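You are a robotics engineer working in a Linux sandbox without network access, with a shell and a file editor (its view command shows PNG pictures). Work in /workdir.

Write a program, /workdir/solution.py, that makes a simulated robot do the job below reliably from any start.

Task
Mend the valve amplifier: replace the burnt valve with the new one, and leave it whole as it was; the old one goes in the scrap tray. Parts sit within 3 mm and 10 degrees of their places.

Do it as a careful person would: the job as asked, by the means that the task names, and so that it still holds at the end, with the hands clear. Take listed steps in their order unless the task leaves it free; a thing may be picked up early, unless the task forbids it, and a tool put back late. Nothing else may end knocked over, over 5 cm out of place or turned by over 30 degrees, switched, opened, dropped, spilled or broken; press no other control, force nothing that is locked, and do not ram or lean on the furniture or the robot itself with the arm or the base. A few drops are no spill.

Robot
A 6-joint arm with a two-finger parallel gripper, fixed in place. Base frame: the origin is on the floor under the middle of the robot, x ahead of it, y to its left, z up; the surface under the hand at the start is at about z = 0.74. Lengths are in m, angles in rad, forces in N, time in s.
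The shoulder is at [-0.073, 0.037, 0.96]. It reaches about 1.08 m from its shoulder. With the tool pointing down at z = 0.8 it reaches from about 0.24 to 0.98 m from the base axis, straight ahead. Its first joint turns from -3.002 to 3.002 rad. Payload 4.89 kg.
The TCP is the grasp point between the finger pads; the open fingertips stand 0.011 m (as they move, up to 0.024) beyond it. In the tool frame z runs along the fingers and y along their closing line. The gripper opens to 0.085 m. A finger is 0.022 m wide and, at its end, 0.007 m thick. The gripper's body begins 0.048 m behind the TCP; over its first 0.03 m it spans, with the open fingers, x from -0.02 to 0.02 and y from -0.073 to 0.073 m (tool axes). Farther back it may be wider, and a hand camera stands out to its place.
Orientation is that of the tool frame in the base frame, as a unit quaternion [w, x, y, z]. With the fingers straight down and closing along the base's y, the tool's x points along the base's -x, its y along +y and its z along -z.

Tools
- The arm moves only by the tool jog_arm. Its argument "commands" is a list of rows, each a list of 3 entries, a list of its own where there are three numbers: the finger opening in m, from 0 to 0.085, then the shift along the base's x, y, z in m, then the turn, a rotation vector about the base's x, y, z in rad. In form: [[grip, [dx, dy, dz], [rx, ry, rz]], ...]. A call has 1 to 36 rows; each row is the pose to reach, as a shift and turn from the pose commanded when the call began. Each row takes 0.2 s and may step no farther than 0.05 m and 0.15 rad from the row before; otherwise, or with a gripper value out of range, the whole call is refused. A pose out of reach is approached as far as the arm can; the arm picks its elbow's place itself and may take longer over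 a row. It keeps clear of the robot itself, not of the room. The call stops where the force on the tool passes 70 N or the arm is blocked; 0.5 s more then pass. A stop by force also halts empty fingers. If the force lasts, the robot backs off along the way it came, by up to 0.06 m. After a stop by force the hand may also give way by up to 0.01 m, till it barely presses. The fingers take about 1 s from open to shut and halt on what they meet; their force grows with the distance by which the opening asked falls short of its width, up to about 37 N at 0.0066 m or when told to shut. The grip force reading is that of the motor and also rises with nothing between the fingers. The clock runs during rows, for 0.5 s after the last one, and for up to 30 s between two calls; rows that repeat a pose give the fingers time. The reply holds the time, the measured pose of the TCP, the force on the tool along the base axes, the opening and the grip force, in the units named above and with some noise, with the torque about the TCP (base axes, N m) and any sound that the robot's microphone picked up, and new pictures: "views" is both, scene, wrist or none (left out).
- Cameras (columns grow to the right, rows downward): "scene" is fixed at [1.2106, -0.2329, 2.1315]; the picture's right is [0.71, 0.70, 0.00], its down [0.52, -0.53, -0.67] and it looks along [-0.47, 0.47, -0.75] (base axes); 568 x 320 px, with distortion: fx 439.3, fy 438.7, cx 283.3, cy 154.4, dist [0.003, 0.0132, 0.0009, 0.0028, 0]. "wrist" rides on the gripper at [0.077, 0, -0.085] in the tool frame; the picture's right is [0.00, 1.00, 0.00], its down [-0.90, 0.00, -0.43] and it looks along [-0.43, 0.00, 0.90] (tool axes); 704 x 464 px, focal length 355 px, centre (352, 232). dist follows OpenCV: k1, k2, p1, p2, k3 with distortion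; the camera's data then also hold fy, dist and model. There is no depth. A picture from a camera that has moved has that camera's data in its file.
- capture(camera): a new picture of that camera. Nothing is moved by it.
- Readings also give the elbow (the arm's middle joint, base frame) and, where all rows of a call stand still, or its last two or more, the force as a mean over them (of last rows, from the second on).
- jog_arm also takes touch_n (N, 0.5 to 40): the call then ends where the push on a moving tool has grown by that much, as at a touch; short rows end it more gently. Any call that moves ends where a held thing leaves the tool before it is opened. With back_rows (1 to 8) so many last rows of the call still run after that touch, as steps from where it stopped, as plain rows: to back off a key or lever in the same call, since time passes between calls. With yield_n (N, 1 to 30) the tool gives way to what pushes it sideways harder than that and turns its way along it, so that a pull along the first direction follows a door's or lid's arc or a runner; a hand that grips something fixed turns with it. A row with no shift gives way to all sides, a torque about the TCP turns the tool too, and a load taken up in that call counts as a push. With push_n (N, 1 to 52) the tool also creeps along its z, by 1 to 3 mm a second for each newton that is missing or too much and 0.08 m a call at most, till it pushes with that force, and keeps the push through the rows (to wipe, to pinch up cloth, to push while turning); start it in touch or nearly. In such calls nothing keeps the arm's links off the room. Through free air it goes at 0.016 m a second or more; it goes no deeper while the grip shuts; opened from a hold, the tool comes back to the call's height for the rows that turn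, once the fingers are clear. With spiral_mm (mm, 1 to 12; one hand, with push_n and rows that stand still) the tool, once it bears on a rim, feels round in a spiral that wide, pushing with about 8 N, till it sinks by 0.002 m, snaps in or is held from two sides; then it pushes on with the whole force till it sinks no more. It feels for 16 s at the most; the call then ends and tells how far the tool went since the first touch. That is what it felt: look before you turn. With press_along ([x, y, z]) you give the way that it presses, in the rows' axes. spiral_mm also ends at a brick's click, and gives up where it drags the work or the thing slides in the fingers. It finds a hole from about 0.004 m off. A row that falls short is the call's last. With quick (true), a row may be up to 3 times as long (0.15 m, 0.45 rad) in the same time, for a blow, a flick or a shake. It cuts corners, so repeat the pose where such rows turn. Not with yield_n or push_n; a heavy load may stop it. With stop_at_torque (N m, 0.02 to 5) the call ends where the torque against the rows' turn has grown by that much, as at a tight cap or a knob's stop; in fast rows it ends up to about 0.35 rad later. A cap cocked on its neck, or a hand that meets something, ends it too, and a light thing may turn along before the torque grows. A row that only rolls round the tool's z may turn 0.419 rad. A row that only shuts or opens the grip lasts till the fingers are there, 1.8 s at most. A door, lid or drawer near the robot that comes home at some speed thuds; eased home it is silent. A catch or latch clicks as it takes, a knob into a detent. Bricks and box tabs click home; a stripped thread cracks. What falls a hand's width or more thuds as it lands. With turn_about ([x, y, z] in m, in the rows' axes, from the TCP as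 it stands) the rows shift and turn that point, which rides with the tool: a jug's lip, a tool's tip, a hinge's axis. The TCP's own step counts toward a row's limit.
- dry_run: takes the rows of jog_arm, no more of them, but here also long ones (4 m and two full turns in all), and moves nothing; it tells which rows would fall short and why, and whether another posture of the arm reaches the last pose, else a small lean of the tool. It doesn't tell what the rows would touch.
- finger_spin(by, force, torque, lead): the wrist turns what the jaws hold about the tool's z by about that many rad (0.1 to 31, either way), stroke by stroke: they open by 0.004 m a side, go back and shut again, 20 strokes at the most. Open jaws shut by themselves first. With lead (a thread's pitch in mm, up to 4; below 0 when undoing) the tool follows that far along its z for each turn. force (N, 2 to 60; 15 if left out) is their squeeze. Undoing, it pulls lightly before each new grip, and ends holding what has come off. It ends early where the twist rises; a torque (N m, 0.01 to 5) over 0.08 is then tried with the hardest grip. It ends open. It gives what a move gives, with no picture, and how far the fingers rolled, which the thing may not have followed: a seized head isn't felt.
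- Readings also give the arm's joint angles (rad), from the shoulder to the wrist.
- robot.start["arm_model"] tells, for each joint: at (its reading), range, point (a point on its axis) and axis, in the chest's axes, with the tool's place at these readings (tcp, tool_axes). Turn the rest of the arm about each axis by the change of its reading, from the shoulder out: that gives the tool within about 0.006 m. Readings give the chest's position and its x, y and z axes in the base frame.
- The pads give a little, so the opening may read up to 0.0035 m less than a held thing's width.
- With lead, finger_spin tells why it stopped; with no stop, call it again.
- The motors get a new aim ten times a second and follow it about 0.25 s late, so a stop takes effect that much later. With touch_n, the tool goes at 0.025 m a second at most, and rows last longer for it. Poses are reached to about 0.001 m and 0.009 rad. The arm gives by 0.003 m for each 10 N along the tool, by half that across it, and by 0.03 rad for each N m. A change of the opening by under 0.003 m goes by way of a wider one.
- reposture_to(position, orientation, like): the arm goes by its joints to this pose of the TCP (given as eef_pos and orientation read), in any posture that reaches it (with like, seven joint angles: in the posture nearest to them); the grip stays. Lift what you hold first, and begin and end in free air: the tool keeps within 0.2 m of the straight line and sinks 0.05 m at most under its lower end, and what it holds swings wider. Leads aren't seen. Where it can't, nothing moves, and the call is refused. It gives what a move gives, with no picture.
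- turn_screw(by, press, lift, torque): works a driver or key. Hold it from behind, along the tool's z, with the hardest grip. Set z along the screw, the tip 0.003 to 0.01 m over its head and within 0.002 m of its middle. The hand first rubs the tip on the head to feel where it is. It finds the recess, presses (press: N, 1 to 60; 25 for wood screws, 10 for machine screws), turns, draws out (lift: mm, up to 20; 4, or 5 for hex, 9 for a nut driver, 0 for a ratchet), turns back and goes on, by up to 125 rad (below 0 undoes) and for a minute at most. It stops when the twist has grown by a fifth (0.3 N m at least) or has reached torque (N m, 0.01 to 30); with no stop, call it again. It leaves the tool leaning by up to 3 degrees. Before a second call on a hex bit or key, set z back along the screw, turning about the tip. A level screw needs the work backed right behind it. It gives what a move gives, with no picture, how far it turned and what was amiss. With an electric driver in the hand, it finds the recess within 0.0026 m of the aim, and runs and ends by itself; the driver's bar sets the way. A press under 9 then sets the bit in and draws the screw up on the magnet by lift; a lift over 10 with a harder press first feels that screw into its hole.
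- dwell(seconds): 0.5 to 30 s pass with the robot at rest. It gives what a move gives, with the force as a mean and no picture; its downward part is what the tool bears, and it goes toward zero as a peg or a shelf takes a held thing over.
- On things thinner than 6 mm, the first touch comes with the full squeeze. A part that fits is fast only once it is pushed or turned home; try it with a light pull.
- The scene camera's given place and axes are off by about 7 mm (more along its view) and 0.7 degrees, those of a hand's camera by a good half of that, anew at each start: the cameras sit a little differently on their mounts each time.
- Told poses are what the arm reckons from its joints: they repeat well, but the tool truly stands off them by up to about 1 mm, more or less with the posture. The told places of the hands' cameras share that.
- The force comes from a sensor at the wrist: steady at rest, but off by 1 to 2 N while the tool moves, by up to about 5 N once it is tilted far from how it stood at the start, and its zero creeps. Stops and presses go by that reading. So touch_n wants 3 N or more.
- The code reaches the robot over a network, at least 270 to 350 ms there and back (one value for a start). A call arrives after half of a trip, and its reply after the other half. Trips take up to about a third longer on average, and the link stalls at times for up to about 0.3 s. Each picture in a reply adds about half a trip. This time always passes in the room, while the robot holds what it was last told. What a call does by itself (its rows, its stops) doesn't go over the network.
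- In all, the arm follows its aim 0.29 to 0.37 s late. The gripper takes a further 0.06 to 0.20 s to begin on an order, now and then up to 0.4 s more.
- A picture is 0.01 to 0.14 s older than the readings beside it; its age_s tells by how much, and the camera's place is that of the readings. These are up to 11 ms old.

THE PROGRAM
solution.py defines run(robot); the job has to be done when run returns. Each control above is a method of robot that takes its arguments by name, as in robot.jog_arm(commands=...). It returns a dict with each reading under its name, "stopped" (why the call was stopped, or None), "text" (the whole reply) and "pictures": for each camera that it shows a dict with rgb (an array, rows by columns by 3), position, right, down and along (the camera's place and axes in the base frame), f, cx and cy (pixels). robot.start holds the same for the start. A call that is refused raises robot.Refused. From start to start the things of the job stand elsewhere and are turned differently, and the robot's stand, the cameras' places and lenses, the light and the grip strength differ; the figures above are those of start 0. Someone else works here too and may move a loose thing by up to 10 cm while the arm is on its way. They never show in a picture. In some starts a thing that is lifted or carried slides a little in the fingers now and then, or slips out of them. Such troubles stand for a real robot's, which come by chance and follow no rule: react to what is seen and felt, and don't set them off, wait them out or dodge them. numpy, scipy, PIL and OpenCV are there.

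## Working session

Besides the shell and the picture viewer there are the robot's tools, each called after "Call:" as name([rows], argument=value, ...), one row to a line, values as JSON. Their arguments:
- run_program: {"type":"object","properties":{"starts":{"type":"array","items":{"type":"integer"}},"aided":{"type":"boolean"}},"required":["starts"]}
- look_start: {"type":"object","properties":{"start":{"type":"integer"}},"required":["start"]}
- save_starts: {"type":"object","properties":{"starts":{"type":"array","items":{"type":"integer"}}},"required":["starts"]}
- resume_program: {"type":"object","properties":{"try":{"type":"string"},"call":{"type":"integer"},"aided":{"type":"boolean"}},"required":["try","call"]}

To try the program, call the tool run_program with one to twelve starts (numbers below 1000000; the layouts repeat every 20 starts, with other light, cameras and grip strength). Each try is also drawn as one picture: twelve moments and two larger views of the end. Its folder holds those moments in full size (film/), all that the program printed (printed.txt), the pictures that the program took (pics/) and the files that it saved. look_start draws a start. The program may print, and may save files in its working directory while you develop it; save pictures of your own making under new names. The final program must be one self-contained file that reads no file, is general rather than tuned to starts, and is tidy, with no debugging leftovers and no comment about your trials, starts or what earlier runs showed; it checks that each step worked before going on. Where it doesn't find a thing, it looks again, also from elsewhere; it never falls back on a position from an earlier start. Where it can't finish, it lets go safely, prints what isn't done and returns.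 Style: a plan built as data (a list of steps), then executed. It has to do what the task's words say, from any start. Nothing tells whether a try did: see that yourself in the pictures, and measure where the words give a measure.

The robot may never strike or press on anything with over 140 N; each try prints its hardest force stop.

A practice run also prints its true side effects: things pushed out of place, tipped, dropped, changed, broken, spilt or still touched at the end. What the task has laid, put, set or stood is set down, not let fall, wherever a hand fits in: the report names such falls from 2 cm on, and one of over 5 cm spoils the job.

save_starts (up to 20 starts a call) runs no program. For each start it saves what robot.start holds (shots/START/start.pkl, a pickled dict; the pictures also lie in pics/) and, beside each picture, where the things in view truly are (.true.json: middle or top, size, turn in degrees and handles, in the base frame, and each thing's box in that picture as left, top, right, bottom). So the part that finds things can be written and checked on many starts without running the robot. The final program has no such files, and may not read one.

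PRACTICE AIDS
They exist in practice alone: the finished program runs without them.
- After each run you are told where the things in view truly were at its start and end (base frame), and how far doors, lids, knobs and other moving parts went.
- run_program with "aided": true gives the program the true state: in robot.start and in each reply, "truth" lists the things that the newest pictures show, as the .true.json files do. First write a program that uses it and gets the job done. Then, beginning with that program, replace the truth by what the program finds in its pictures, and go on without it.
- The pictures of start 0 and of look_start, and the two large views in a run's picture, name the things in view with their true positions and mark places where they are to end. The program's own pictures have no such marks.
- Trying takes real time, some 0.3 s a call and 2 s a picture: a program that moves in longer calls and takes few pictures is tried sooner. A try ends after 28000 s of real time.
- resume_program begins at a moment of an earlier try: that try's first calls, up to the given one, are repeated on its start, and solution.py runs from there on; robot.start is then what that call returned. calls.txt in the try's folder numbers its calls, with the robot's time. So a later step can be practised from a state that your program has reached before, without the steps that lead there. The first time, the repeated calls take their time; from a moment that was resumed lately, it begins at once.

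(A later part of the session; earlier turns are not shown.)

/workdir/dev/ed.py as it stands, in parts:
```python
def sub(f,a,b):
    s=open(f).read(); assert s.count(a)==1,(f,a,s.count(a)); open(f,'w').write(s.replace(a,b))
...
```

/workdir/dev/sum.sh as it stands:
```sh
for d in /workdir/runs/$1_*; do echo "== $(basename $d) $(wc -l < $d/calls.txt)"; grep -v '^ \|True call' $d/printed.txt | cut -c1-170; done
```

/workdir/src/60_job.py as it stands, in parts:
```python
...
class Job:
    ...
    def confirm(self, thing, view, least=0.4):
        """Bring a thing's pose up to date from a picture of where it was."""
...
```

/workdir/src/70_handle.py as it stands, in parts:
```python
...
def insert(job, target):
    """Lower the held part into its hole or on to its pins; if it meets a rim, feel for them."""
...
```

```bash
cd /workdir && cat src/60_job.py src/70_handle.py
```

```text
# --------------------------------------------------------------- the bench

OVERVIEW = hand_pose((0, -0.08, 0.38), QUARTER, -0.2)      # hand poses in the amplifier's frame
FRONT_VIEW = hand_pose((0, -0.05, 0.21), QUARTER, 0.15)
SIDE_VIEWS = [hand_pose((0.05 * side, -0.03, 0.28), QUARTER + 1.27 * side) for side in (-1, 1)]
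STANCES = [(0, 0, 0), (0.15, 0.08, 0.4), (-0.15, 0.05, -0.4)]   # shifts and turns of a survey's views
MARGIN = 0.012                  # kept from everything on the way
HOVER = 0.05


@dataclass(eq=False)
class Thing:
    name: str
    solid: list
    outline: Callable = None
    mark: Mark = None
    pose: np.ndarray = None
    seat: np.ndarray = None     # its place in the amplifier's frame
    fitted: bool = False

    @property
    def round(self):
        return self.solid is VALVE_SOLID

    @property
    def girth(self):
        """The height of its axis when it lies on its side."""
        return VALVE_RADIUS if self.round else CAGE[1]

    def balls(self):
        return np.array([(*point, rounding) for low, high, rounding in self.solid for point in product(
            *(np.linspace(a, b, int(np.ceil((b - a) / 0.02)) + 1) for a, b in zip(low, high)))])


def gap(balls, solid, pose):
    """The least distance between the balls and a solid; below zero where they overlap."""
    local = placed(inv(pose), balls[:, :3])
    least = np.inf
    for low, high, rounding in solid:
        beyond = np.maximum(low - local, local - high)
        distance = norm(np.maximum(beyond, 0), axis=1) + np.minimum(beyond.max(1), 0)
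        least = min(least, (distance - balls[:, 3]).min() - rounding)
    return least


class Job:
    """What is known of the bench, and the ways of moving and looking about on it."""

    def __init__(self, robot):
        self.arm = Arm(robot)
        self.amplifier = Thing("amplifier", AMPLIFIER_SOLID, caged_amplifier_outline)
        self.cage = Thing("cage", CAGE_SOLID, cage_outline, Mark(KNOB, KNOB_RADIUS, (2, 1, -2)),
                          seat=shift(z=DECK), fitted=True)
        self.valves = [Thing("valve", VALVE_SOLID, seat=shift(x, 0, SOCKET_TOP - SPIGOT), fitted=True)
                       for x in SOCKETS]
        self.burnt = Thing("burnt valve", VALVE_SOLID, burnt_valve_outline, Mark(DOME, VALVE_RADIUS, Y), fitted=True)
        self.new = Thing("new valve", VALVE_SOLID, valve_outline, Mark(COLLAR, VALVE_RADIUS, -Y))
        self.tray = Thing("scrap tray", TRAY_SOLID, tray_outline)
        self.stand = Thing("stand", STAND_SOLID, stand_outline)
        self.leaflet = Thing("leaflet", LEAFLET_SOLID)
        self.fixtures = [Thing("bench", BENCH_SOLID, pose=shift(z=BENCH)),
                         Thing("robot", ROBOT_SOLID, pose=shift(*self.arm.shoulder))]
        self.map = None
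        self.brown = np.inf         # the warmth from which a valve counts as burnt
        self.held = None
        self.grasp = None           # the hand in the held part's frame
        self.failures = []          # hand poses at which something went wrong
        self.vain_surveys = 0

    @property
    def things(self):
        return [self.amplifier, self.cage, *self.valves, self.burnt, self.new,
                self.tray, self.stand, self.leaflet, *self.fixtures]

    def place_amplifier(self, pose):
        self.amplifier.pose = pose
        for part in self.things:
            if part.fitted and part.seat is not None:
                part.pose = pose @ part.seat

    def gaps(self, hand, opening, ignore=None, load=None):
        """Distances of the arm, and of the balls `load`, from all obstacles; -1 if out of reach."""
        wrist = self.arm.wrist_balls(hand)
        if wrist is None:
            return np.array([-1.0])
        own = hand_balls(round(opening, 3))
        balls = np.vstack([wrist, moved(hand, own if load is None else np.vstack([own, load]))])
        return np.array([gap(balls, thing.solid, thing.pose) for thing in self.things
                         if thing.pose is not None and thing is not ignore])

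    def clear(self, poses):
        load = moved(inv(self.grasp), self.held.balls()) if self.held else None
        return all(self.gaps(pose, self.arm.width, self.held, load).min() > MARGIN for pose in poses)

    def lifted_clear(self, hand):
        for height in np.arange(0, 0.3, 0.01):
            if self.clear([shift(z=height) @ hand]):
                return shift(z=height) @ hand
        raise Setback("the hand cannot get clear")

    def low_run(self, start, goal):
        """How far a load gets from `start` towards `goal` on the level, stopping well short of what is in its way."""
        way = self.arm.between(start, shift(z=(start - goal)[2, 3]) @ goal, SLOW)
        free = list(takewhile(lambda pose: self.clear([pose]), way))
        if len(free) < len(way):
            free = [pose for pose in free if apart(pose, free[-1]) > 0.04]
        return free[-1] if free else start

    def travel(self, goal):
        """Up, across at the lowest clear height, and down; if need be by way of easier postures.

        A load stays low for as much of the way as it can, so that it would not fall far.
        """
        arm = self.arm
        first, last = self.lifted_clear(arm.aim), self.lifted_clear(goal)
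        ends = [first, last]
        if self.held:
            lower = int(last[2, 3] < first[2, 3])
            ends[lower] = self.low_run(ends[lower], ends[1 - lower])
        for share, height in product((0, 0.5, 1), np.arange(min(end[2, 3] for end in ends), BENCH + 0.6, 0.01)):
            corners = [arm.eased(end, share, height) for end in ends]
            route = [ends[0], *corners, ends[1]]
            if all(self.clear(arm.between(a, b, GENTLE)) for a, b in zip(route, route[1:])):
                for corner in [first, *route, last] if share or self.held else corners:
                    arm.glide(corner, GENTLE if self.held else BRISK)
                arm.glide(goal, GENTLE)
                return
        raise Setback("the arm has no clear way")

    def look_from(self, hand):
        """A picture from the nearest pose that is clear and within reach."""
        inward = (self.arm.shoulder - hand[:3, 3]) * (1, 1, 0)
        for up, back, swing in sorted(product(np.arange(0, 0.2, 0.02), np.arange(-0.2, 0.3, 0.02), (0, 0.3, -0.3)),
                                      key=lambda change: np.abs(change) @ (1, 1, 0.1)):
            pose = shift(*(up * Z + back * inward / norm(inward))) @ hand @ turn(Z * swing)
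            if self.clear([pose]):
                self.travel(pose)
                return self.arm.look()
        raise Setback("the camera cannot get to a viewpoint")

    def close_up(self, point, side):
        """A slanted picture of a point, from this angle round it."""
        look = heading(point - self.arm.shoulder) + side
        return self.look_from(hand_pose(point, look, 0.25) @ shift(-0.01, 0, -0.17))

    def footing(self, views, part, balls):
        """How far these balls of a loose part are from everything else; infinite off the bench or out of sight."""
        middle = balls[:, :3].mean(0)
        if not self.map.holds(middle) or sum(view.shows(middle) for view in views) < 2:
            return np.inf
        return min(gap(balls, thing.solid, thing.pose) for thing in self.things
                   if thing.pose is not None and thing not in (part, self.held))

    def mistaken(self, views, part, pose):
        """Whether the views show the colour of the other kind of valve at this pose."""
        warmths = [warmth(view, pose) for view in views if view.shows(placed(pose, Z * VALVE_MIDDLE))]
        return part.round and bool(warmths) and (np.mean(warmths) > self.brown) != (part is self.burnt)

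    def examine(self, part, guess):
        """Look at a loose part from two sides; tells whether it is there."""
        views = [self.close_up(placed(guess, Z * VALVE_MIDDLE), side) for side in (-0.6, 0.9)]
        (flat, on_floor), (askew, loose) = (refine(views, part.outline, guess, freedom, (12, 8, 6, 4, 3, 2, 2))
                                            for freedom in (resting(guess), LOOSE))
        pose = askew if loose > on_floor + 0.12 else flat
        if max(on_floor, loose) < 0.45 or self.mistaken(views, part, pose):
            return False
        part.pose = pose
        return True

    def confirm(self, thing, view, least=0.4):
        """Bring a thing's pose up to date from a picture of where it was."""
        freedom = STEADY if thing is self.amplifier else resting(thing.pose)
        pose = best(ranked([refine([view], thing.outline, thing.pose, freedom, (*wide, 5, 3, 2, 2))
                            for wide in ((), (14, 9))]), least)
        if pose is None:
            raise Setback(f"the {thing.name} is no longer where it was")
        if thing is self.amplifier:
            self.place_amplifier(pose)
        thing.pose = pose


def find_amplifier(job):
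    """Search the bench, beginning where the scene camera shows the tray."""
    shoulder = job.arm.shoulder
    hint = reddest_place(job.arm.robot.start["pictures"]["scene"])
    ring = [shoulder + placed(turn(Z * angle), 0.62 * X) for angle in np.arange(-2.1, 2.2, 0.3)]
    for place in [hint] + sorted(ring, key=lambda point: norm(point - hint)):
        guess = find_caged_amplifier(job.look_from(hand_pose((*place[:2], BENCH + 0.42), heading(place - shoulder), -0.1)))
        pose = None if guess is None else find_caged_amplifier(job.look_from(guess @ OVERVIEW))
        if pose is not None:
            job.place_amplifier(pose)
            job.leaflet.pose = pose @ shift(y=0.125) @ LEAFLET_LEAN
            return
    raise Setback("the amplifier is not in sight")


def calibrate_camera(job):
    """Fit the wrist camera's mounting to pictures of the amplifier from four sides."""
    guess = job.amplifier.pose
    views = [job.look_from(guess @ stance) for stance in (OVERVIEW, SIDE_VIEWS[0], FRONT_VIEW, SIDE_VIEWS[1])]
    pose, support = refine(views, caged_amplifier_outline, guess, (0.01, 0.01, 0.001, 0, 0, 0.05),
                           (14, 10, 7, 5, 3, 2, 2), calibrate=True)
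    if support < 0.6:
        job.arm.mounting[:] = np.eye(4)
        raise Setback("the pictures of the amplifier do not agree")
    job.place_amplifier(pose)


def survey(job):
    """Find everything anew; after a survey that missed something, from another stance."""
    x, y, yaw = STANCES[job.vain_surveys % len(STANCES)]
    job.vain_surveys += 1
    pose = job.amplifier.pose
    job.arm.set_fingers(0 if job.held else WIDE)
    views = [job.look_from(pose @ shift(x, y) @ turn(Z * yaw) @ OVERVIEW)]
    side = np.sign(placed(inv(pose), (job.map or BenchMap(views, pose)).middle)[0])
    views += [job.look_from(pose @ shift(x + side * way, y) @ turn(Z * yaw) @ OVERVIEW) for way in (0.22, 0.46)]

    outlines = caged_amplifier_outline, open_amplifier_outline
    if all(refine(views, outline, pose, STEADY, (3, 2))[1] < 0.6 for outline in outlines):
        pose = best(ranked([fit for outline in outlines for fit in find_nearby(views, outline, pose, 0.003)]), 0.7)
        if pose is not None:
            job.place_amplifier(levelled(pose))
    job.map = BenchMap(views, job.amplifier.pose)
    leaflet = best(find_nearby(views, leaflet_outline, job.amplifier.pose @ shift(y=0.2) @ LEAFLET_LEAN, 0.008), 0.3)
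    job.leaflet.pose = job.leaflet.pose if leaflet is None else leaflet
    job.stand.pose, job.tray.pose = find_stand(views), find_tray(views)
    if job.tray.pose is None:
        raise Setback("the scrap tray is not in sight")
    for part in (job.cage, job.burnt, job.new):
        if not part.fitted and part is not job.held:
            seek(job, part, views)
    job.vain_surveys = 0


def sightings(job, part, views):
    """Poses at which the views seem to show a loose part, the likeliest first."""
    footing = partial(job.footing, views, part)
    near = placed(job.amplifier.pose if part.pose is None else part.pose, Z * part.mark.height)
    fits = ranked(find_on_bench(views, part, footing))
    yield from (pose for pose, support in fits if support > 0.45)
    fits = ranked(fits + find_anywhere(views, part, footing, near))
    yield from (pose for pose, support in fits if support > 0.36 and abs(footing(moved(pose, part.balls()))) < SLACK)


def seek(job, part, views):
    """Find a loose part in the views and make sure of it from close by."""
    last, tried = part.pose, []
    if last is not None:
        pose, support = refine(views, part.outline, last, resting(last), (3, 2, 2))
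        if support > 0.5 and apart(pose, last) < 0.004:
            return
    for guess in chain(sightings(job, part, views), [] if last is None else [last]):
        if job.mistaken(views, part, guess) or any(apart(guess, other) < 0.006 for other in tried):
            continue
        turned_round = part is job.cage and guess[:3, 0] @ last[:3, 0] < 0
        if job.examine(part, guess @ turn(Z * np.pi * turned_round)):
            return
        tried.append(guess)
    raise Setback(f"the {part.name} is not in sight")


# ---------------------------------------------------------- handling parts

def crowding(job, part, hand):
    """How hard it is for the open hand to come down to this pose; infinite where it cannot."""
    if hand[2, 2] > -0.15:
        return np.inf
    total = sum(norm((hand - failed)[:2, 3]) < 0.015 and norm((hand - failed)[:3, :3]) < 0.15
                for failed in job.failures)
    for height in (0, 0.02, HOVER):
        gaps = job.gaps(shift(z=height) @ hand, READY, part)
        if gaps.min() < 0.0005:
            return np.inf
        total += np.exp(-gaps / 0.008).sum()
    return total


def easiest(job, part, poses, grasp):
    """The cost and the pose of the part that suits the grasp best; earlier ones are preferred."""
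    return min(((crowding(job, part, pose @ grasp) + 0.1 * rank / len(poses), pose)
                for rank, pose in enumerate(poses)), key=lambda option: option[0])


def choose_grasp(job, part, poses, grips, targets):
    """One of the part's equivalent poses and a grasp that fits there and at a target, or None."""
    options = []
    for rank, grasp in enumerate(grips):
        here, pose = easiest(job, part, poses, grasp)
        there = easiest(job, part, targets, grasp)[0] if here < np.inf else np.inf
        if there < np.inf:
            options.append((here + there + 0.3 * rank / len(grips), pose, grasp))
    return min(options, key=lambda option: option[0])[1:] if options else None


def take_hold(job, part, choice):
    """Come down round the part, looking again on the way, and shut the fingers on it."""
    if choice is None:
        raise Setback(f"the hand has no room to take the {part.name}")
    arm = job.arm
    part.pose, grasp = choice
    arm.set_fingers(READY)
    job.travel(shift(z=HOVER) @ part.pose @ grasp)
    job.confirm(part, arm.look())
    arm.glide(shift(z=HOVER) @ part.pose @ grasp, SLOW)
    if arm.sink(HOVER, SLOW, 4):
        raise Setback(f"the hand met something on its way to the {part.name}")
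    job.confirm(part, arm.look())
    arm.glide(part.pose @ grasp, SLOW)
    arm.set_fingers(0)
    if not arm.holding or arm.width > 2 * VALVE_RADIUS + 0.002:
        raise Setback(f"the fingers did not get the {part.name}")
    job.held, job.grasp, part.fitted = part, inv(part.pose) @ arm.pose, False
    job.amplifier.outline = caged_amplifier_outline if job.cage.fitted else open_amplifier_outline


def pick(job, part, choice):
    take_hold(job, part, choice)
    job.arm.rise(0.025)


def regauge(job, view):
    """Measure how the held part sits in the fingers by now; tells whether the view showed it."""
    part = job.held
    fits = [refine([view], part.outline, view.hand @ inv(job.grasp), HELD)]
    if best(fits, 0.65) is None:
        pinch = shift(z=0.015)
        swing, twists = (0.4, [0]) if part.round else (1.2, np.linspace(-0.16, 0.16, 9))
        swung = [view.hand @ pinch @ turn(Y * angle) @ inv(job.grasp @ pinch) @ turn(Z * spin)
                 for angle in np.arange(-swing, swing, 0.03) for spin in twists]
        fits += search([view], part.outline, swung, 0.018, 0.0012, HELD, 20, view.hand[:3, ::2].T)
    pose = best(ranked(fits), 0.45)
    if pose is not None:
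        job.grasp = inv(pose) @ view.hand
    return pose is not None


def offset(job, target):
    """Where the foot of the held part is, seen from the target."""
    return (job.arm.pose @ inv(job.grasp) - target)[:3, 3]


def approach(job, target, height):
    """Line the held part up with the target below it and come down to this height over it."""
    arm, goal = job.arm, target @ job.grasp
    arm.glide(shift(z=(arm.aim - goal)[2, 3]) @ goal, SLOW)
    if arm.sink(offset(job, target)[2] - height, SLOW, 4):
        raise Setback(f"something is in the way of the {job.held.name}")


def insert(job, target):
    """Lower the held part into its hole or on to its pins; if it meets a rim, feel for them."""
    arm = job.arm
    approach(job, target, 0.02)
    arm.glide(shift(*(0.017 * Z - offset(job, target))) @ arm.aim, SLOW)
    arm.heard = ""
    arm.sink(0.023, CREEP, 5)
    if "snap" not in arm.heard and offset(job, target)[2] > 0.0025:
        arm.feel_in()
    if "snap" not in arm.heard and offset(job, target)[2] > 0.004:
        raise Setback(f"the {job.held.name} does not go in")


def let_go(job, pose):
    job.held.pose, job.held = pose, None
    job.arm.set_fingers(READY)
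    job.arm.rise(HOVER)


def put(job, targets, base=None):
    """Set the held part down at the easiest target; one on a `base` follows that as it is seen."""
    cost, target = easiest(job, job.held, targets, job.grasp)
    if cost == np.inf:
        raise Setback(f"the hand has no room to put the {job.held.name} down")
    job.travel(shift(z=0.06 if base else 0.03) @ target @ job.grasp)
    view = job.arm.look()
    doubt = 0.008 if regauge(job, view) else 0.025
    if base:
        on_base = inv(base.pose) @ target
        job.confirm(base, view)
        target = base.pose @ on_base
    if base is job.stand:
        insert(job, target)
    else:
        approach(job, target, doubt)
        if not job.arm.sink(2 * doubt, CREEP, 3):
            raise Setback(f"nothing bears the {job.held.name}")
    let_go(job, target)


def press_home(job, sight, gauge):
    """Line the held part up with its seat, by pictures from the height `sight` and from close by, and snap it in."""
    arm, part = job.arm, job.held
    job.travel(shift(z=sight) @ job.amplifier.pose @ part.seat @ job.grasp)
    for close in (False, True):
        if close:
            approach(job, job.amplifier.pose @ part.seat, 0.028)
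        view = arm.look()
        if not gauge(job, view):
            raise Setback(f"the {part.name} has shifted in the fingers")
        job.confirm(job.amplifier, view, 0.2 if close else 0.4)
    insert(job, job.amplifier.pose @ part.seat)
    arm.sink(0.008, CREEP, 12)
    if "snap" not in arm.heard:
        raise Setback(f"the {part.name} has not snapped in")
    let_go(job, job.amplifier.pose @ part.seat)
```

```bash
cd /workdir && cat src/80_steps.py; cat dev/lib.py dev/resume.py dev/ed.py dev/mont.py
```

```text
# ------------------------------------------------------------------- steps

def bench_spots(job, half_length, half_width):
    """A few free places on the bench that the arm reaches from above, well apart, the best first."""
    chosen = []
    for spot in job.map.spots(half_length, half_width, job.amplifier.pose):
        reach = norm((spot[:3, 3] - job.arm.shoulder)[:2])
        if len(chosen) < 3 and 0.42 < reach < 0.8 and all(apart(spot, other) > 0.03 for other in chosen):
            chosen.append(spot)
    if not chosen:
        raise Setback("the bench has no free place")
    return chosen


def cage_spots(job):
    spots = bench_spots(job, 0.107, 0.03)
    return [spot @ turn(Z * half) for half in (0, np.pi) for spot in spots]


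def laid(place):
    """The pose of a valve that lies with its middle over this place and its dome towards y."""
    return place @ shift(z=0.015) @ VALVE_ON_SIDE @ shift(z=-VALVE_MIDDLE)


def all_round(poses):
    return [pose @ turn(Z * yaw) for pose in poses for yaw in sorted(wrap(around(16)), key=abs)]


def rolled(pose):
    """A lying part's poses, turned about its axis till y points down or nearly so."""
    return [pose @ turn(Z * (heading(pose[2]) + QUARTER + lean)) for lean in (0, 0.1, -0.1, 0.2, -0.2, 0.3, -0.3)]


def stand_new_valve_up(job):
    """A lying valve goes into the stand; out of a tight corner it is first laid in the open."""
    valve = job.new
    for _ in range(4):
        if not job.held and tilt(valve.pose) < 0.2:
            return
        spots = all_round(bench_spots(job, 0.05, 0.05))
        ways = [(SLANTED_GRIPS, spots, None), (CROSS_GRIPS, [laid(spot) for spot in spots], None)]
        if job.stand.pose is not None:
            ways.insert(0, (SLANTED_GRIPS, all_round([job.stand.pose @ shift(z=STAND[2] - SPIGOT)]), job.stand))
        for grips, targets, base in ways:
            choice = None if job.held else choose_grasp(job, valve, rolled(valve.pose), grips, targets)
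            if choice:
                pick(job, valve, choice)
            if job.held and easiest(job, valve, targets, job.grasp)[0] < np.inf:
                put(job, targets, base)
                break
        else:
            raise Setback("the hand has no room to stand the new valve up")
        if not job.examine(valve, valve.pose):
            raise Setback("the new valve has not stayed where it was put")
    raise Setback("the new valve does not stay upright")


def right_cage(job):
    """A cage that lies or leans is lifted by its knob, left to swing, and stood on the bench."""
    cage = job.cage
    if tilt(cage.pose) > 0.12:
        grips = KNOB_GRIPS + [inv(cage.pose) @ rolled(cage.pose)[0] @ grasp for grasp in SLANTED_KNOB_GRIPS]
        pick(job, cage, choose_grasp(job, cage, [cage.pose], grips, cage_spots(job)))
        job.arm.rise(KNOB * np.sin(tilt(cage.pose)))
        regauge(job, job.arm.look())
        park_cage(job)
        if not job.examine(cage, cage.pose) or tilt(cage.pose) > 0.12:
            raise Setback("the cage does not stand")


def take_cage_off(job):
    """The cage is to stand on the bench, well away from the amplifier."""
    cage = job.cage
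    if apart(cage.pose, job.amplifier.pose) < 0.25 or apart(cage.pose, job.new.pose) < 0.14:
        pick(job, cage, choose_grasp(job, cage, [cage.pose], KNOB_GRIPS, cage_spots(job)))
        park_cage(job)
        job.confirm(cage, job.arm.look())


def tell_burnt_valve(job):
    view = job.look_from(job.amplifier.pose @ FRONT_VIEW)
    warmths = [warmth(view, valve.pose) for valve in job.valves]
    if max(warmths) < np.median(warmths) + 10:
        raise Setback("no valve looks burnt")
    job.brown = (max(warmths) + np.median(warmths)) / 2
    job.burnt.seat = job.new.seat = job.valves.pop(np.argmax(warmths)).seat
    job.place_amplifier(job.amplifier.pose)


def lies_in_tray(job, valve):
    ends = placed(inv(job.tray.pose) @ valve.pose, [Z * COLLAR, Z * DOME])
    return (np.abs(ends) < TRAY).all()


def scrap_burnt_valve(job):
    valve = job.burnt
    places = [laid(job.tray.pose @ turn(Z * (side * QUARTER + slew)) @ shift(y=-0.012, z=TRAY_FLOOR))
              for slew in (0, 0.25, -0.25) for side in (1, -1)]
    if not job.held:
        if lies_in_tray(job, valve):
            return
        if tilt(valve.pose) < 0.8:
            pick(job, valve, choose_grasp(job, valve, all_round([valve.pose]), SLANTED_GRIPS, places))
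        else:
            pick(job, valve, choose_grasp(job, valve, rolled(valve.pose), CROSS_GRIPS + SLANTED_GRIPS, places))
    put(job, places, job.tray)


def check_scrap(job):
    views = [job.close_up(job.tray.pose[:3, 3] + Z * TRAY[2], side) for side in (-0.6, 0.9)]
    seek(job, job.burnt, views)
    if not lies_in_tray(job, job.burnt):
        raise Setback("the burnt valve is not in the scrap tray")


def read_stripe(view, valve):
    """The valve's pose with its stripe towards -y, or None where the view does not show it."""
    turned = find_stripe(view, valve)
    return None if turned is None else refine([view], striped_valve_outline, turned, HELD, (4, 3, 2))[0]


def regauge_by_stripe(job, view):
    striped = read_stripe(view, view.hand @ inv(job.grasp)) if regauge(job, view) else None
    if striped is not None:
        job.grasp = inv(striped) @ view.hand
    return striped is not None


def fit_new_valve(job):
    """The valve is taken from above with its stripe towards the camera."""
    valve = job.new
    for side in (0.9, -0.6, -2.1, 2.4, 0.15, 1.65, -1.35):
        view = job.close_up(placed(valve.pose, Z * COLLAR), side)
        striped = read_stripe(view, valve.pose)
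        if striped is not None:
            break
        job.confirm(valve, view)
    else:
        raise Setback("the new valve's stripe is not in sight")
    valve.pose = levelled(valve.pose @ turn(Z * untwist(inv(valve.pose) @ striped)[5]))
    pick(job, valve, choose_grasp(job, valve, [valve.pose], TOP_GRIPS, [job.amplifier.pose @ valve.seat]))
    press_home(job, HOVER, regauge_by_stripe)


def put_cage_back(job):
    cage = job.cage
    pick(job, cage, choose_grasp(job, cage, [cage.pose], KNOB_GRIPS, [job.amplifier.pose @ cage.seat]))
    press_home(job, 0.1, regauge)


def check_seated(job, part, outline):
    """Measure the part against its place on the amplifier."""
    view = job.look_from(job.amplifier.pose @ shift(part.seat[0, 3]) @ FRONT_VIEW)
    job.confirm(job.amplifier, view)
    home = job.amplifier.pose @ part.seat
    pose, support = refine([view], outline, home, (0.003, 0.0005, 0.003, 0.005, 0.02, 0.2), (8, 5, 3, 2, 2))
    off = untwist(inv(home) @ pose)
    print(f"The {part.name} sits {1000 * norm(off[:3]):.1f} mm and {np.degrees(norm(off[3:])):.1f} degrees off.")
    if support < 0.45 or norm(off[:3]) > 0.003 or norm(off[3:]) > np.radians(6):
        raise Setback(f"the {part.name} does not sit right")
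    part.pose, part.fitted = home, True


def check_new_valve(job):
    check_seated(job, job.new, striped_valve_outline)


def check_cage(job):
    check_seated(job, job.cage, cage_outline)


def withdraw(job):
    job.look_from(job.amplifier.pose @ shift(y=-0.1) @ OVERVIEW)


def back_off(job):
    """After a setback: note what was lost and get the hand free."""
    arm = job.arm
    if job.held and not arm.holding:
        job.held.pose, job.held = arm.pose @ inv(job.grasp), None
    else:
        job.failures.append(arm.pose)
    if not job.held:
        arm.set_fingers(max(READY, arm.opening))
    arm.glide(job.lifted_clear(arm.aim), SLOW)


def park_cage(job):
    """In the hand the cage hides most of the bench."""
    if job.held is job.cage:
        put(job, cage_spots(job))


def lay_valve_down(job):
    if job.held:
        spots = all_round(bench_spots(job, 0.05, 0.05))
        put(job, [laid(spot) for spot in spots] + spots)


# -------------------------------------------------------------------- plan

@dataclass
class Step:
    goal: str
    actions: tuple                                      # the last ones check the outcome
    recovery: tuple = (back_off, park_cage, survey)     # run before each further attempt
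    attempts: int = 10


PLAN = [
    Step("find the amplifier", (find_amplifier, calibrate_camera), (back_off,), 3),
    Step("find the new valve and the scrap tray", (survey,), (back_off,)),
    Step("stand the new valve ready", (stand_new_valve_up,)),
    Step("take the cage off", (right_cage, take_cage_off)),
    Step("tell which valve is burnt", (tell_burnt_valve,)),
    Step("lay the burnt valve in the scrap tray", (scrap_burnt_valve, check_scrap)),
    Step("press the new valve home, stripe to the arrow", (stand_new_valve_up, fit_new_valve, check_new_valve)),
    Step("put the cage back", (right_cage, put_cage_back, check_cage)),
    Step("take the hand away", (withdraw,), (back_off,)),
]
GIVE_UP = Step("let go safely", (back_off, park_cage, lay_valve_down), (), 3)


def carry_out(job, step):
    for attempt in range(step.attempts):
        try:
            for action in (step.recovery if attempt else ()) + step.actions:
                action(job)
            return True
        except (Setback, job.arm.robot.Refused) as setback:
            print(f"Setback ({step.goal}): {setback}.")
    return False


def run(robot):
    job = Job(robot)
    for number, step in enumerate(PLAN):
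        if not carry_out(job, step):
            carry_out(job, GIVE_UP)
            print("Not done: " + "; ".join(left.goal for left in PLAN[number:]) + ".")
            return
    print("Done.")
import glob,pickle,sys,time
from PIL import Image
for _f in sorted(glob.glob('/workdir/src/*.py')): exec(compile(open(_f).read(),_f,'exec'))
np.set_printoptions(precision=4,suppress=True,linewidth=170)
def load(run,name,mounting,k=0):
    fs=sorted(glob.glob(f'/workdir/runs/{run}/*{name}.pkl'))
    if not fs: return None
    D=pickle.load(open(fs[k],'rb')); v=View(D['pic'],D['read']['gripper_width'],mounting); v.raw=D['pic']['rgb']; v.read=D['read']
    t=D['truth']; v.truth={x['name']:x for x in t}; vs=[x for x in t if x['name']=='valve']
    v.truth['new']=vs[2] if len(vs)>2 else None; v.amp=shift(*vs[1]['centre'][:2],0.74)
    return v
def draw(v,items,box=None,sc=2,mask=False):
    im=v.raw.copy()
    if mask: im[~v.unblocked,2]=150
    im=cv2.resize(im,None,fx=sc,fy=sc,interpolation=cv2.INTER_CUBIC)
    for outline,pose in items:
        rows,px,n=v.trace(outline,pose)
        for p,r in zip(px,rows):
            if abs(p).max()<2000: cv2.circle(im,np.rint((p+.5)*sc-.5).astype(int).tolist(),1,{1:(255,0,0),-1:(0,255,0),0:(0,200,255)}[int(r[10])],-1)
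    if box is not None:
        if np.isscalar(box):
            c=np.clip(np.median(px,0),box,(704-box,464-box)); box=(c[0]-box,c[1]-box,c[0]+box,c[1]+box)
        b=(np.array(box)*sc).astype(int); im=im[b[1]:b[3],b[0]:b[2]]
    return im
def sheet(ims,cols,f='/tmp/a.png'):
    w=max(i.shape[1] for i in ims);h=max(i.shape[0] for i in ims)
    M=Image.new('RGB',(w*cols,h*((len(ims)+cols-1)//cols)))
    for i,im in enumerate(ims): M.paste(Image.fromarray(im),(i%cols*w,i//cols*h))
    M.save(f)
RUNS=[r.split('/')[-1] for r in sorted(glob.glob('/workdir/runs/00[67]_*'))]
def lv(run,*ns):
    out=[]; m=None
    for n in ns:
        D=pickle.load(open(f'/workdir/runs/{run}/v{n:03d}.pkl','rb'))
        m=D['mount'] if m is None else m
        v=View(D['pic'],D['read']['gripper_width'],m); v.raw=D['pic']['rgb']; v.D=D; v.poses=D['poses']; out.append(v)
    return out
def U(p): return None if p is None else (untwist(p)*[1000,1000,1000,57.3,57.3,57.3]).round(1).tolist()
def topdown(v,grid):
    px=v.project(grid).astype(np.float32)
    im=cv2.remap(v.raw,px,None,cv2.INTER_LINEAR); im[~v.shows(grid)]=0
    return im
class _R:
    def __init__(s,n): s.start=pickle.load(open(f'/workdir/shots/{n%20}/start.pkl','rb'))
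def mkjob(v,n=0):
    job=Job(_R(n)); P=v.poses
    job.place_amplifier(P['amplifier'])
    for t in job.things:
        if t.name!='valve' and P.get(t.name) is not None: t.pose=P[t.name]
    return job
# usage: resume.py RUN CALL [extra.py]: builds solution.py that goes on from that state
import sys,pickle,zlib,base64,os
b=base64.b64encode(zlib.compress(open(f'/workdir/runs/{sys.argv[1]}/s{int(sys.argv[2]):03d}.pkl','rb').read())).decode()
open('/tmp/res.py','w').write(f'''
import zlib as _z,base64 as _b
_st=_pk.loads(_z.decompress(_b.b64decode("{b}")))
_S['calls']={int(sys.argv[2])}
_ji0=Job.__init__
def _ji2(job,r):
    _ji0(job,r)
    job.valves=job.valves[:len(_st['things']['valves'])]
    for k,l in _st['things'].items():
        v=getattr(job,k)
        for t,x in zip(v if isinstance(v,list) else [v],l): t.pose,t.seat,t.fitted=x
    job.held=next((t for t in job.things if t.name==_st['held']),None); job.grasp=_st['grasp']; job.failures=_st['failures']
    job.arm.aim=_st['aim']; job.arm.opening=_st['opening']; job.arm.mounting[:]=_st['mount']
    job.amplifier.outline=caged_amplifier_outline if job.cage.fitted else open_amplifier_outline
    if _st['map']:
        m=job.map=BenchMap.__new__(BenchMap); d=_st['map']; m.middle=d['middle']; m.rim=d['rim']; m.room=d['room'].astype(float)
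        s=np.arange(len(m.room))*m.CELL; m.grid=d['g0']+s[:,None,None]*X+s[:,None]*Y
Job.__init__=_ji2
PLAN[:]=PLAN[[s.goal for s in PLAN].index(_st['step']):]
_p=PLAN[0]; _all=_p.recovery+_p.actions; _names=[a.__name__ for a in _all]; _first=list(_all[_names.index(_st['action']):]); _acts=_p.actions
def _go(job):
    todo=list(_first) or _acts; _first.clear()
    for a in todo: a(job)
_p.actions=(_go,)
''')
os.system('sh /workdir/dev/mk.sh dev/trace.py /tmp/res.py '+' '.join(sys.argv[3:]))
def sub(f,a,b):
    s=open(f).read(); assert s.count(a)==1,(f,a,s.count(a)); open(f,'w').write(s.replace(a,b))
def cut(f,a,b,new):
    s=open(f).read(); i=s.index(a); j=s.index(b,i+1) if b else len(s); open(f,'w').write(s[:i]+new+s[j:])
import sys,pickle
from PIL import Image
import numpy as np
# usage: mont.py out cols scale files...
out=sys.argv[1]; cols=int(sys.argv[2]); sc=float(sys.argv[3]); fs=sys.argv[4:]
ims=[]
for f in fs:
    crop=None
    if '@' in f:
        f,c=f.split('@'); crop=tuple(map(int,c.split(',')))
    import glob; f=glob.glob(f)[0]
    im=Image.fromarray(pickle.load(open(f,'rb'))['pic']['rgb']) if f.endswith('pkl') else Image.open(f).convert('RGB')
    if crop: im=im.crop(crop)
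    ims.append(im.resize((int(im.width*sc),int(im.height*sc)),Image.BICUBIC))
w=max(i.width for i in ims);h=max(i.height for i in ims)
M=Image.new('RGB',(w*cols,h*((len(ims)+cols-1)//cols)))
for i,im in enumerate(ims): M.paste(im,(i%cols*w,i//cols*h))
M.save(out)
```

```bash
cd /workdir && python3 - <<'E'
import sys; sys.path.insert(0,'dev')
from ed import *
sub('src/60_job.py','def confirm(self, thing, view, least=0.4):','def confirm(self, thing, view, least=0.35):')
sub('src/70_handle.py','0.2 if close else 0.4)','0.2 if close else 0.35)')
E
sh dev/mk.sh dev/trace.py
```

```text
1563 solution.py
```

Call:
run_program(starts=[100,118,17,15,1,4], aided=true)

```text
start 100: the program ran to its end; ended at 483 s after 190 calls; force stops 0; side effects: none; picture: runs/019_start100/film.png
truly, at the start (base frame, m): valve middle [0.472, 0.57, 0.832], turned 0.0 degrees; valve middle [0.53, 0.57, 0.832], turned 0.0 degrees; valve middle [0.479, 0.462, 0.786], turned 72.0 degrees; valve cage middle [0.53, 0.57, 0.854], turned 0.0 degrees; burnt valve middle [0.588, 0.57, 0.832], turned 0.0 degrees; scrap top [0.68, 0.43, 0.744], turned 0.0 degrees; valve stand middle [0.36, 0.44, 0.752], turned 0.0 degrees; amplifier chassis middle [0.53, 0.603, 0.799], turned 0.0 degrees; leaflet middle [0.474, 0.811, 0.873], turned -2.0 degrees; scrap tray middle [0.68, 0.43, 0.756], turned 0.0 degrees
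truly, at the end (base frame, m): valve middle [0.472, 0.57, 0.832], turned 0.0 degrees; valve middle [0.53, 0.57, 0.832], turned 0.0 degrees; valve middle [0.588, 0.57, 0.832], turned 0.0 degrees; valve cage middle [0.53, 0.57, 0.854], turned 0.0 degrees; burnt valve middle [0.667, 0.428, 0.759], turned -88.0 degrees; scrap top [0.68, 0.43, 0.744], turned 0.0 degrees; scrap tray middle [0.68, 0.43, 0.756], turned 0.0 degrees; valve stand middle [0.365, 0.434, 0.752], turned 1.0 degrees; amplifier chassis middle [0.53, 0.603, 0.799], turned 0.0 degrees

start 118: the program ran to its end; ended at 786 s after 266 calls; force stops 0; side effects: none; picture: runs/019_start118/film.png
truly, at the start (base frame, m): valve middle [0.372, 0.62, 0.832], turned 0.0 degrees; valve middle [0.43, 0.62, 0.832], turned 0.0 degrees; valve middle [0.172, 0.525, 0.786], turned -61.0 degrees; valve cage middle [0.43, 0.62, 0.854], turned 0.0 degrees; burnt valve middle [0.488, 0.62, 0.832], turned 0.0 degrees; scrap top [0.58, 0.48, 0.744], turned 0.0 degrees
truly, at the end (base frame, m): valve middle [0.372, 0.62, 0.832], turned 0.0 degrees; valve middle [0.43, 0.62, 0.832], turned 0.0 degrees; valve middle [0.488, 0.62, 0.832], turned 0.0 degrees; valve cage middle [0.43, 0.62, 0.854], turned 0.0 degrees; burnt valve middle [0.568, 0.471, 0.759], turned -87.0 degrees; scrap top [0.58, 0.48, 0.744], turned 0.0 degrees; scrap tray middle [0.58, 0.48, 0.756], turned 0.0 degrees; amplifier chassis middle [0.43, 0.653, 0.799], turned 0.0 degrees; valve stand middle [0.26, 0.49, 0.752], turned 0.0 degrees

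start 17: the program ran to its end; ended at 323 s after 137 calls; force stops 0; side effects: none; picture: runs/019_start17/film.png
truly, at the start (base frame, m): valve middle [0.522, 0.52, 0.832], turned 0.0 degrees; valve middle [0.58, 0.52, 0.832], turned 0.0 degrees; valve middle [0.309, 0.466, 0.786], turned -139.0 degrees; valve cage middle [0.58, 0.52, 0.854], turned 0.0 degrees; burnt valve middle [0.638, 0.52, 0.832], turned 0.0 degrees; scrap top [0.73, 0.38, 0.744], turned 0.0 degrees
truly, at the end (base frame, m): valve middle [0.522, 0.52, 0.832], turned 0.0 degrees; valve middle [0.58, 0.52, 0.832], turned 0.0 degrees; valve middle [0.638, 0.52, 0.832], turned 0.0 degrees; valve cage middle [0.58, 0.52, 0.854], turned 0.0 degrees; burnt valve middle [0.743, 0.387, 0.759], turned 91.0 degrees; scrap top [0.73, 0.38, 0.744], turned 0.0 degrees; scrap tray middle [0.73, 0.38, 0.756], turned 0.0 degrees; amplifier chassis middle [0.58, 0.553, 0.799], turned 0.0 degrees; valve stand middle [0.41, 0.39, 0.752], turned 0.0 degrees

start 15: the program ran to its end; ended at 424 s after 179 calls; force stops 0; side effects: none; picture: runs/019_start15/film.png
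truly, at the start (base frame, m): valve middle [0.472, 0.52, 0.832], turned 0.0 degrees; valve middle [0.53, 0.52, 0.832], turned 0.0 degrees; valve middle [0.373, 0.591, 0.756], turned 154.0 degrees; valve cage middle [0.53, 0.52, 0.854], turned 0.0 degrees; burnt valve middle [0.588, 0.52, 0.832], turned 0.0 degrees; scrap top [0.68, 0.38, 0.744], turned 0.0 degrees; amplifier chassis middle [0.53, 0.553, 0.799], turned 0.0 degrees; valve stand middle [0.312, 0.507, 0.752], turned -25.0 degrees; leaflet middle [0.477, 0.767, 0.873], turned -3.0 degrees; scrap tray middle [0.68, 0.38, 0.756], turned 0.0 degrees
truly, at the end (base frame, m): valve middle [0.472, 0.52, 0.832], turned 0.0 degrees; valve middle [0.53, 0.52, 0.832], turned 0.0 degrees; valve middle [0.588, 0.52, 0.832], turned 0.0 degrees; valve cage middle [0.53, 0.52, 0.854], turned 0.0 degrees; burnt valve middle [0.694, 0.379, 0.759], turned 99.0 degrees; scrap top [0.68, 0.38, 0.744], turned 0.0 degrees; scrap tray middle [0.68, 0.38, 0.756], turned 0.0 degrees; amplifier chassis middle [0.53, 0.553, 0.799], turned 0.0 degrees

start 1: the program ran to its end; ended at 448 s after 177 calls; force stops 0; side effects: none; picture: runs/019_start1/film.png
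truly, at the start (base frame, m): valve middle [0.372, 0.47, 0.832], turned 0.0 degrees; valve middle [0.43, 0.47, 0.832], turned 0.0 degrees; valve middle [0.379, 0.292, 0.755], turned 49.0 degrees; valve cage middle [0.43, 0.47, 0.854], turned 0.0 degrees; burnt valve middle [0.488, 0.47, 0.832], turned 0.0 degrees; scrap top [0.58, 0.33, 0.744], turned 0.0 degrees; valve stand middle [0.292, 0.349, 0.752], turned 32.0 degrees; orange power lead middle [0.01, 0.652, 0.742]; amplifier chassis middle [0.43, 0.504, 0.799], turned 0.0 degrees
truly, at the end (base frame, m): valve middle [0.372, 0.47, 0.832], turned 0.0 degrees; valve middle [0.43, 0.47, 0.832], turned 0.0 degrees; valve middle [0.488, 0.47, 0.832], turned 1.0 degrees; valve cage middle [0.43, 0.47, 0.854], turned 0.0 degrees; burnt valve middle [0.568, 0.32, 0.759], turned -87.0 degrees; scrap top [0.58, 0.33, 0.744], turned 0.0 degrees; valve stand middle [0.292, 0.349, 0.752], turned 32.0 degrees; scrap tray middle [0.58, 0.33, 0.756], turned 0.0 degrees; amplifier chassis middle [0.43, 0.503, 0.799], turned 0.0 degrees

start 4: the program ran to its end; ended at 405 s after 175 calls; force stops 0; side effects: none; picture: runs/019_start4/film.png
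truly, at the start (base frame, m): valve middle [0.422, 0.62, 0.832], turned 0.0 degrees; valve middle [0.48, 0.62, 0.832], turned 0.0 degrees; valve middle [0.442, 0.53, 0.755], turned -70.0 degrees; valve cage middle [0.48, 0.62, 0.854], turned 0.0 degrees; burnt valve middle [0.538, 0.62, 0.832], turned 0.0 degrees; scrap top [0.63, 0.48, 0.744], turned 0.0 degrees; valve stand middle [0.384, 0.474, 0.752], turned -8.0 degrees; amplifier chassis middle [0.48, 0.654, 0.799], turned 0.0 degrees
truly, at the end (base frame, m): valve middle [0.422, 0.62, 0.832], turned 0.0 degrees; valve middle [0.48, 0.62, 0.832], turned 0.0 degrees; valve middle [0.538, 0.62, 0.832], turned 1.0 degrees; valve cage middle [0.48, 0.62, 0.854], turned 0.0 degrees; burnt valve middle [0.618, 0.471, 0.759], turned -87.0 degrees; scrap top [0.63, 0.48, 0.744], turned 0.0 degrees; valve stand middle [0.382, 0.477, 0.752], turned -9.0 degrees; scrap tray middle [0.63, 0.48, 0.756], turned 0.0 degrees; amplifier chassis middle [0.48, 0.653, 0.799], turned 0.0 degrees
```

```bash
cd /workdir && sh dev/sum.sh 019
```

```text
== 019_start1 177
The new valve sits 0.4 mm and 1.2 degrees off.
The cage sits 0.3 mm and 0.2 degrees off.
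Done.
== 019_start100 190
The new valve sits 0.3 mm and 0.2 degrees off.
Setback (put the cage back): the part slipped out of the fingers.
Setback (put the cage back): the part slipped out of the fingers.
The cage sits 0.3 mm and 0.2 degrees off.
Done.
== 019_start118 266
Setback (take the cage off): the part slipped out of the fingers.
Setback (take the cage off): the part slipped out of the fingers.
Setback (take the cage off): the part slipped out of the fingers.
Setback (take the cage off): the cage is no longer where it was.
Setback (take the cage off): the cage is not in sight.
Setback (take the cage off): the cage is not in sight.
Setback (take the cage off): the part slipped out of the fingers.
The new valve sits 0.1 mm and 0.3 degrees off.
The cage sits 0.5 mm and 0.2 degrees off.
Done.
== 019_start15 179
The new valve sits 0.0 mm and 0.1 degrees off.
The cage sits 0.1 mm and 0.4 degrees off.
Done.
== 019_start17 137
The new valve sits 0.2 mm and 0.2 degrees off.
The cage sits 0.4 mm and 0.1 degrees off.
Done.
== 019_start4 175
The new valve sits 0.1 mm and 0.6 degrees off.
The cage sits 0.6 mm and 0.2 degrees off.
Done.
```

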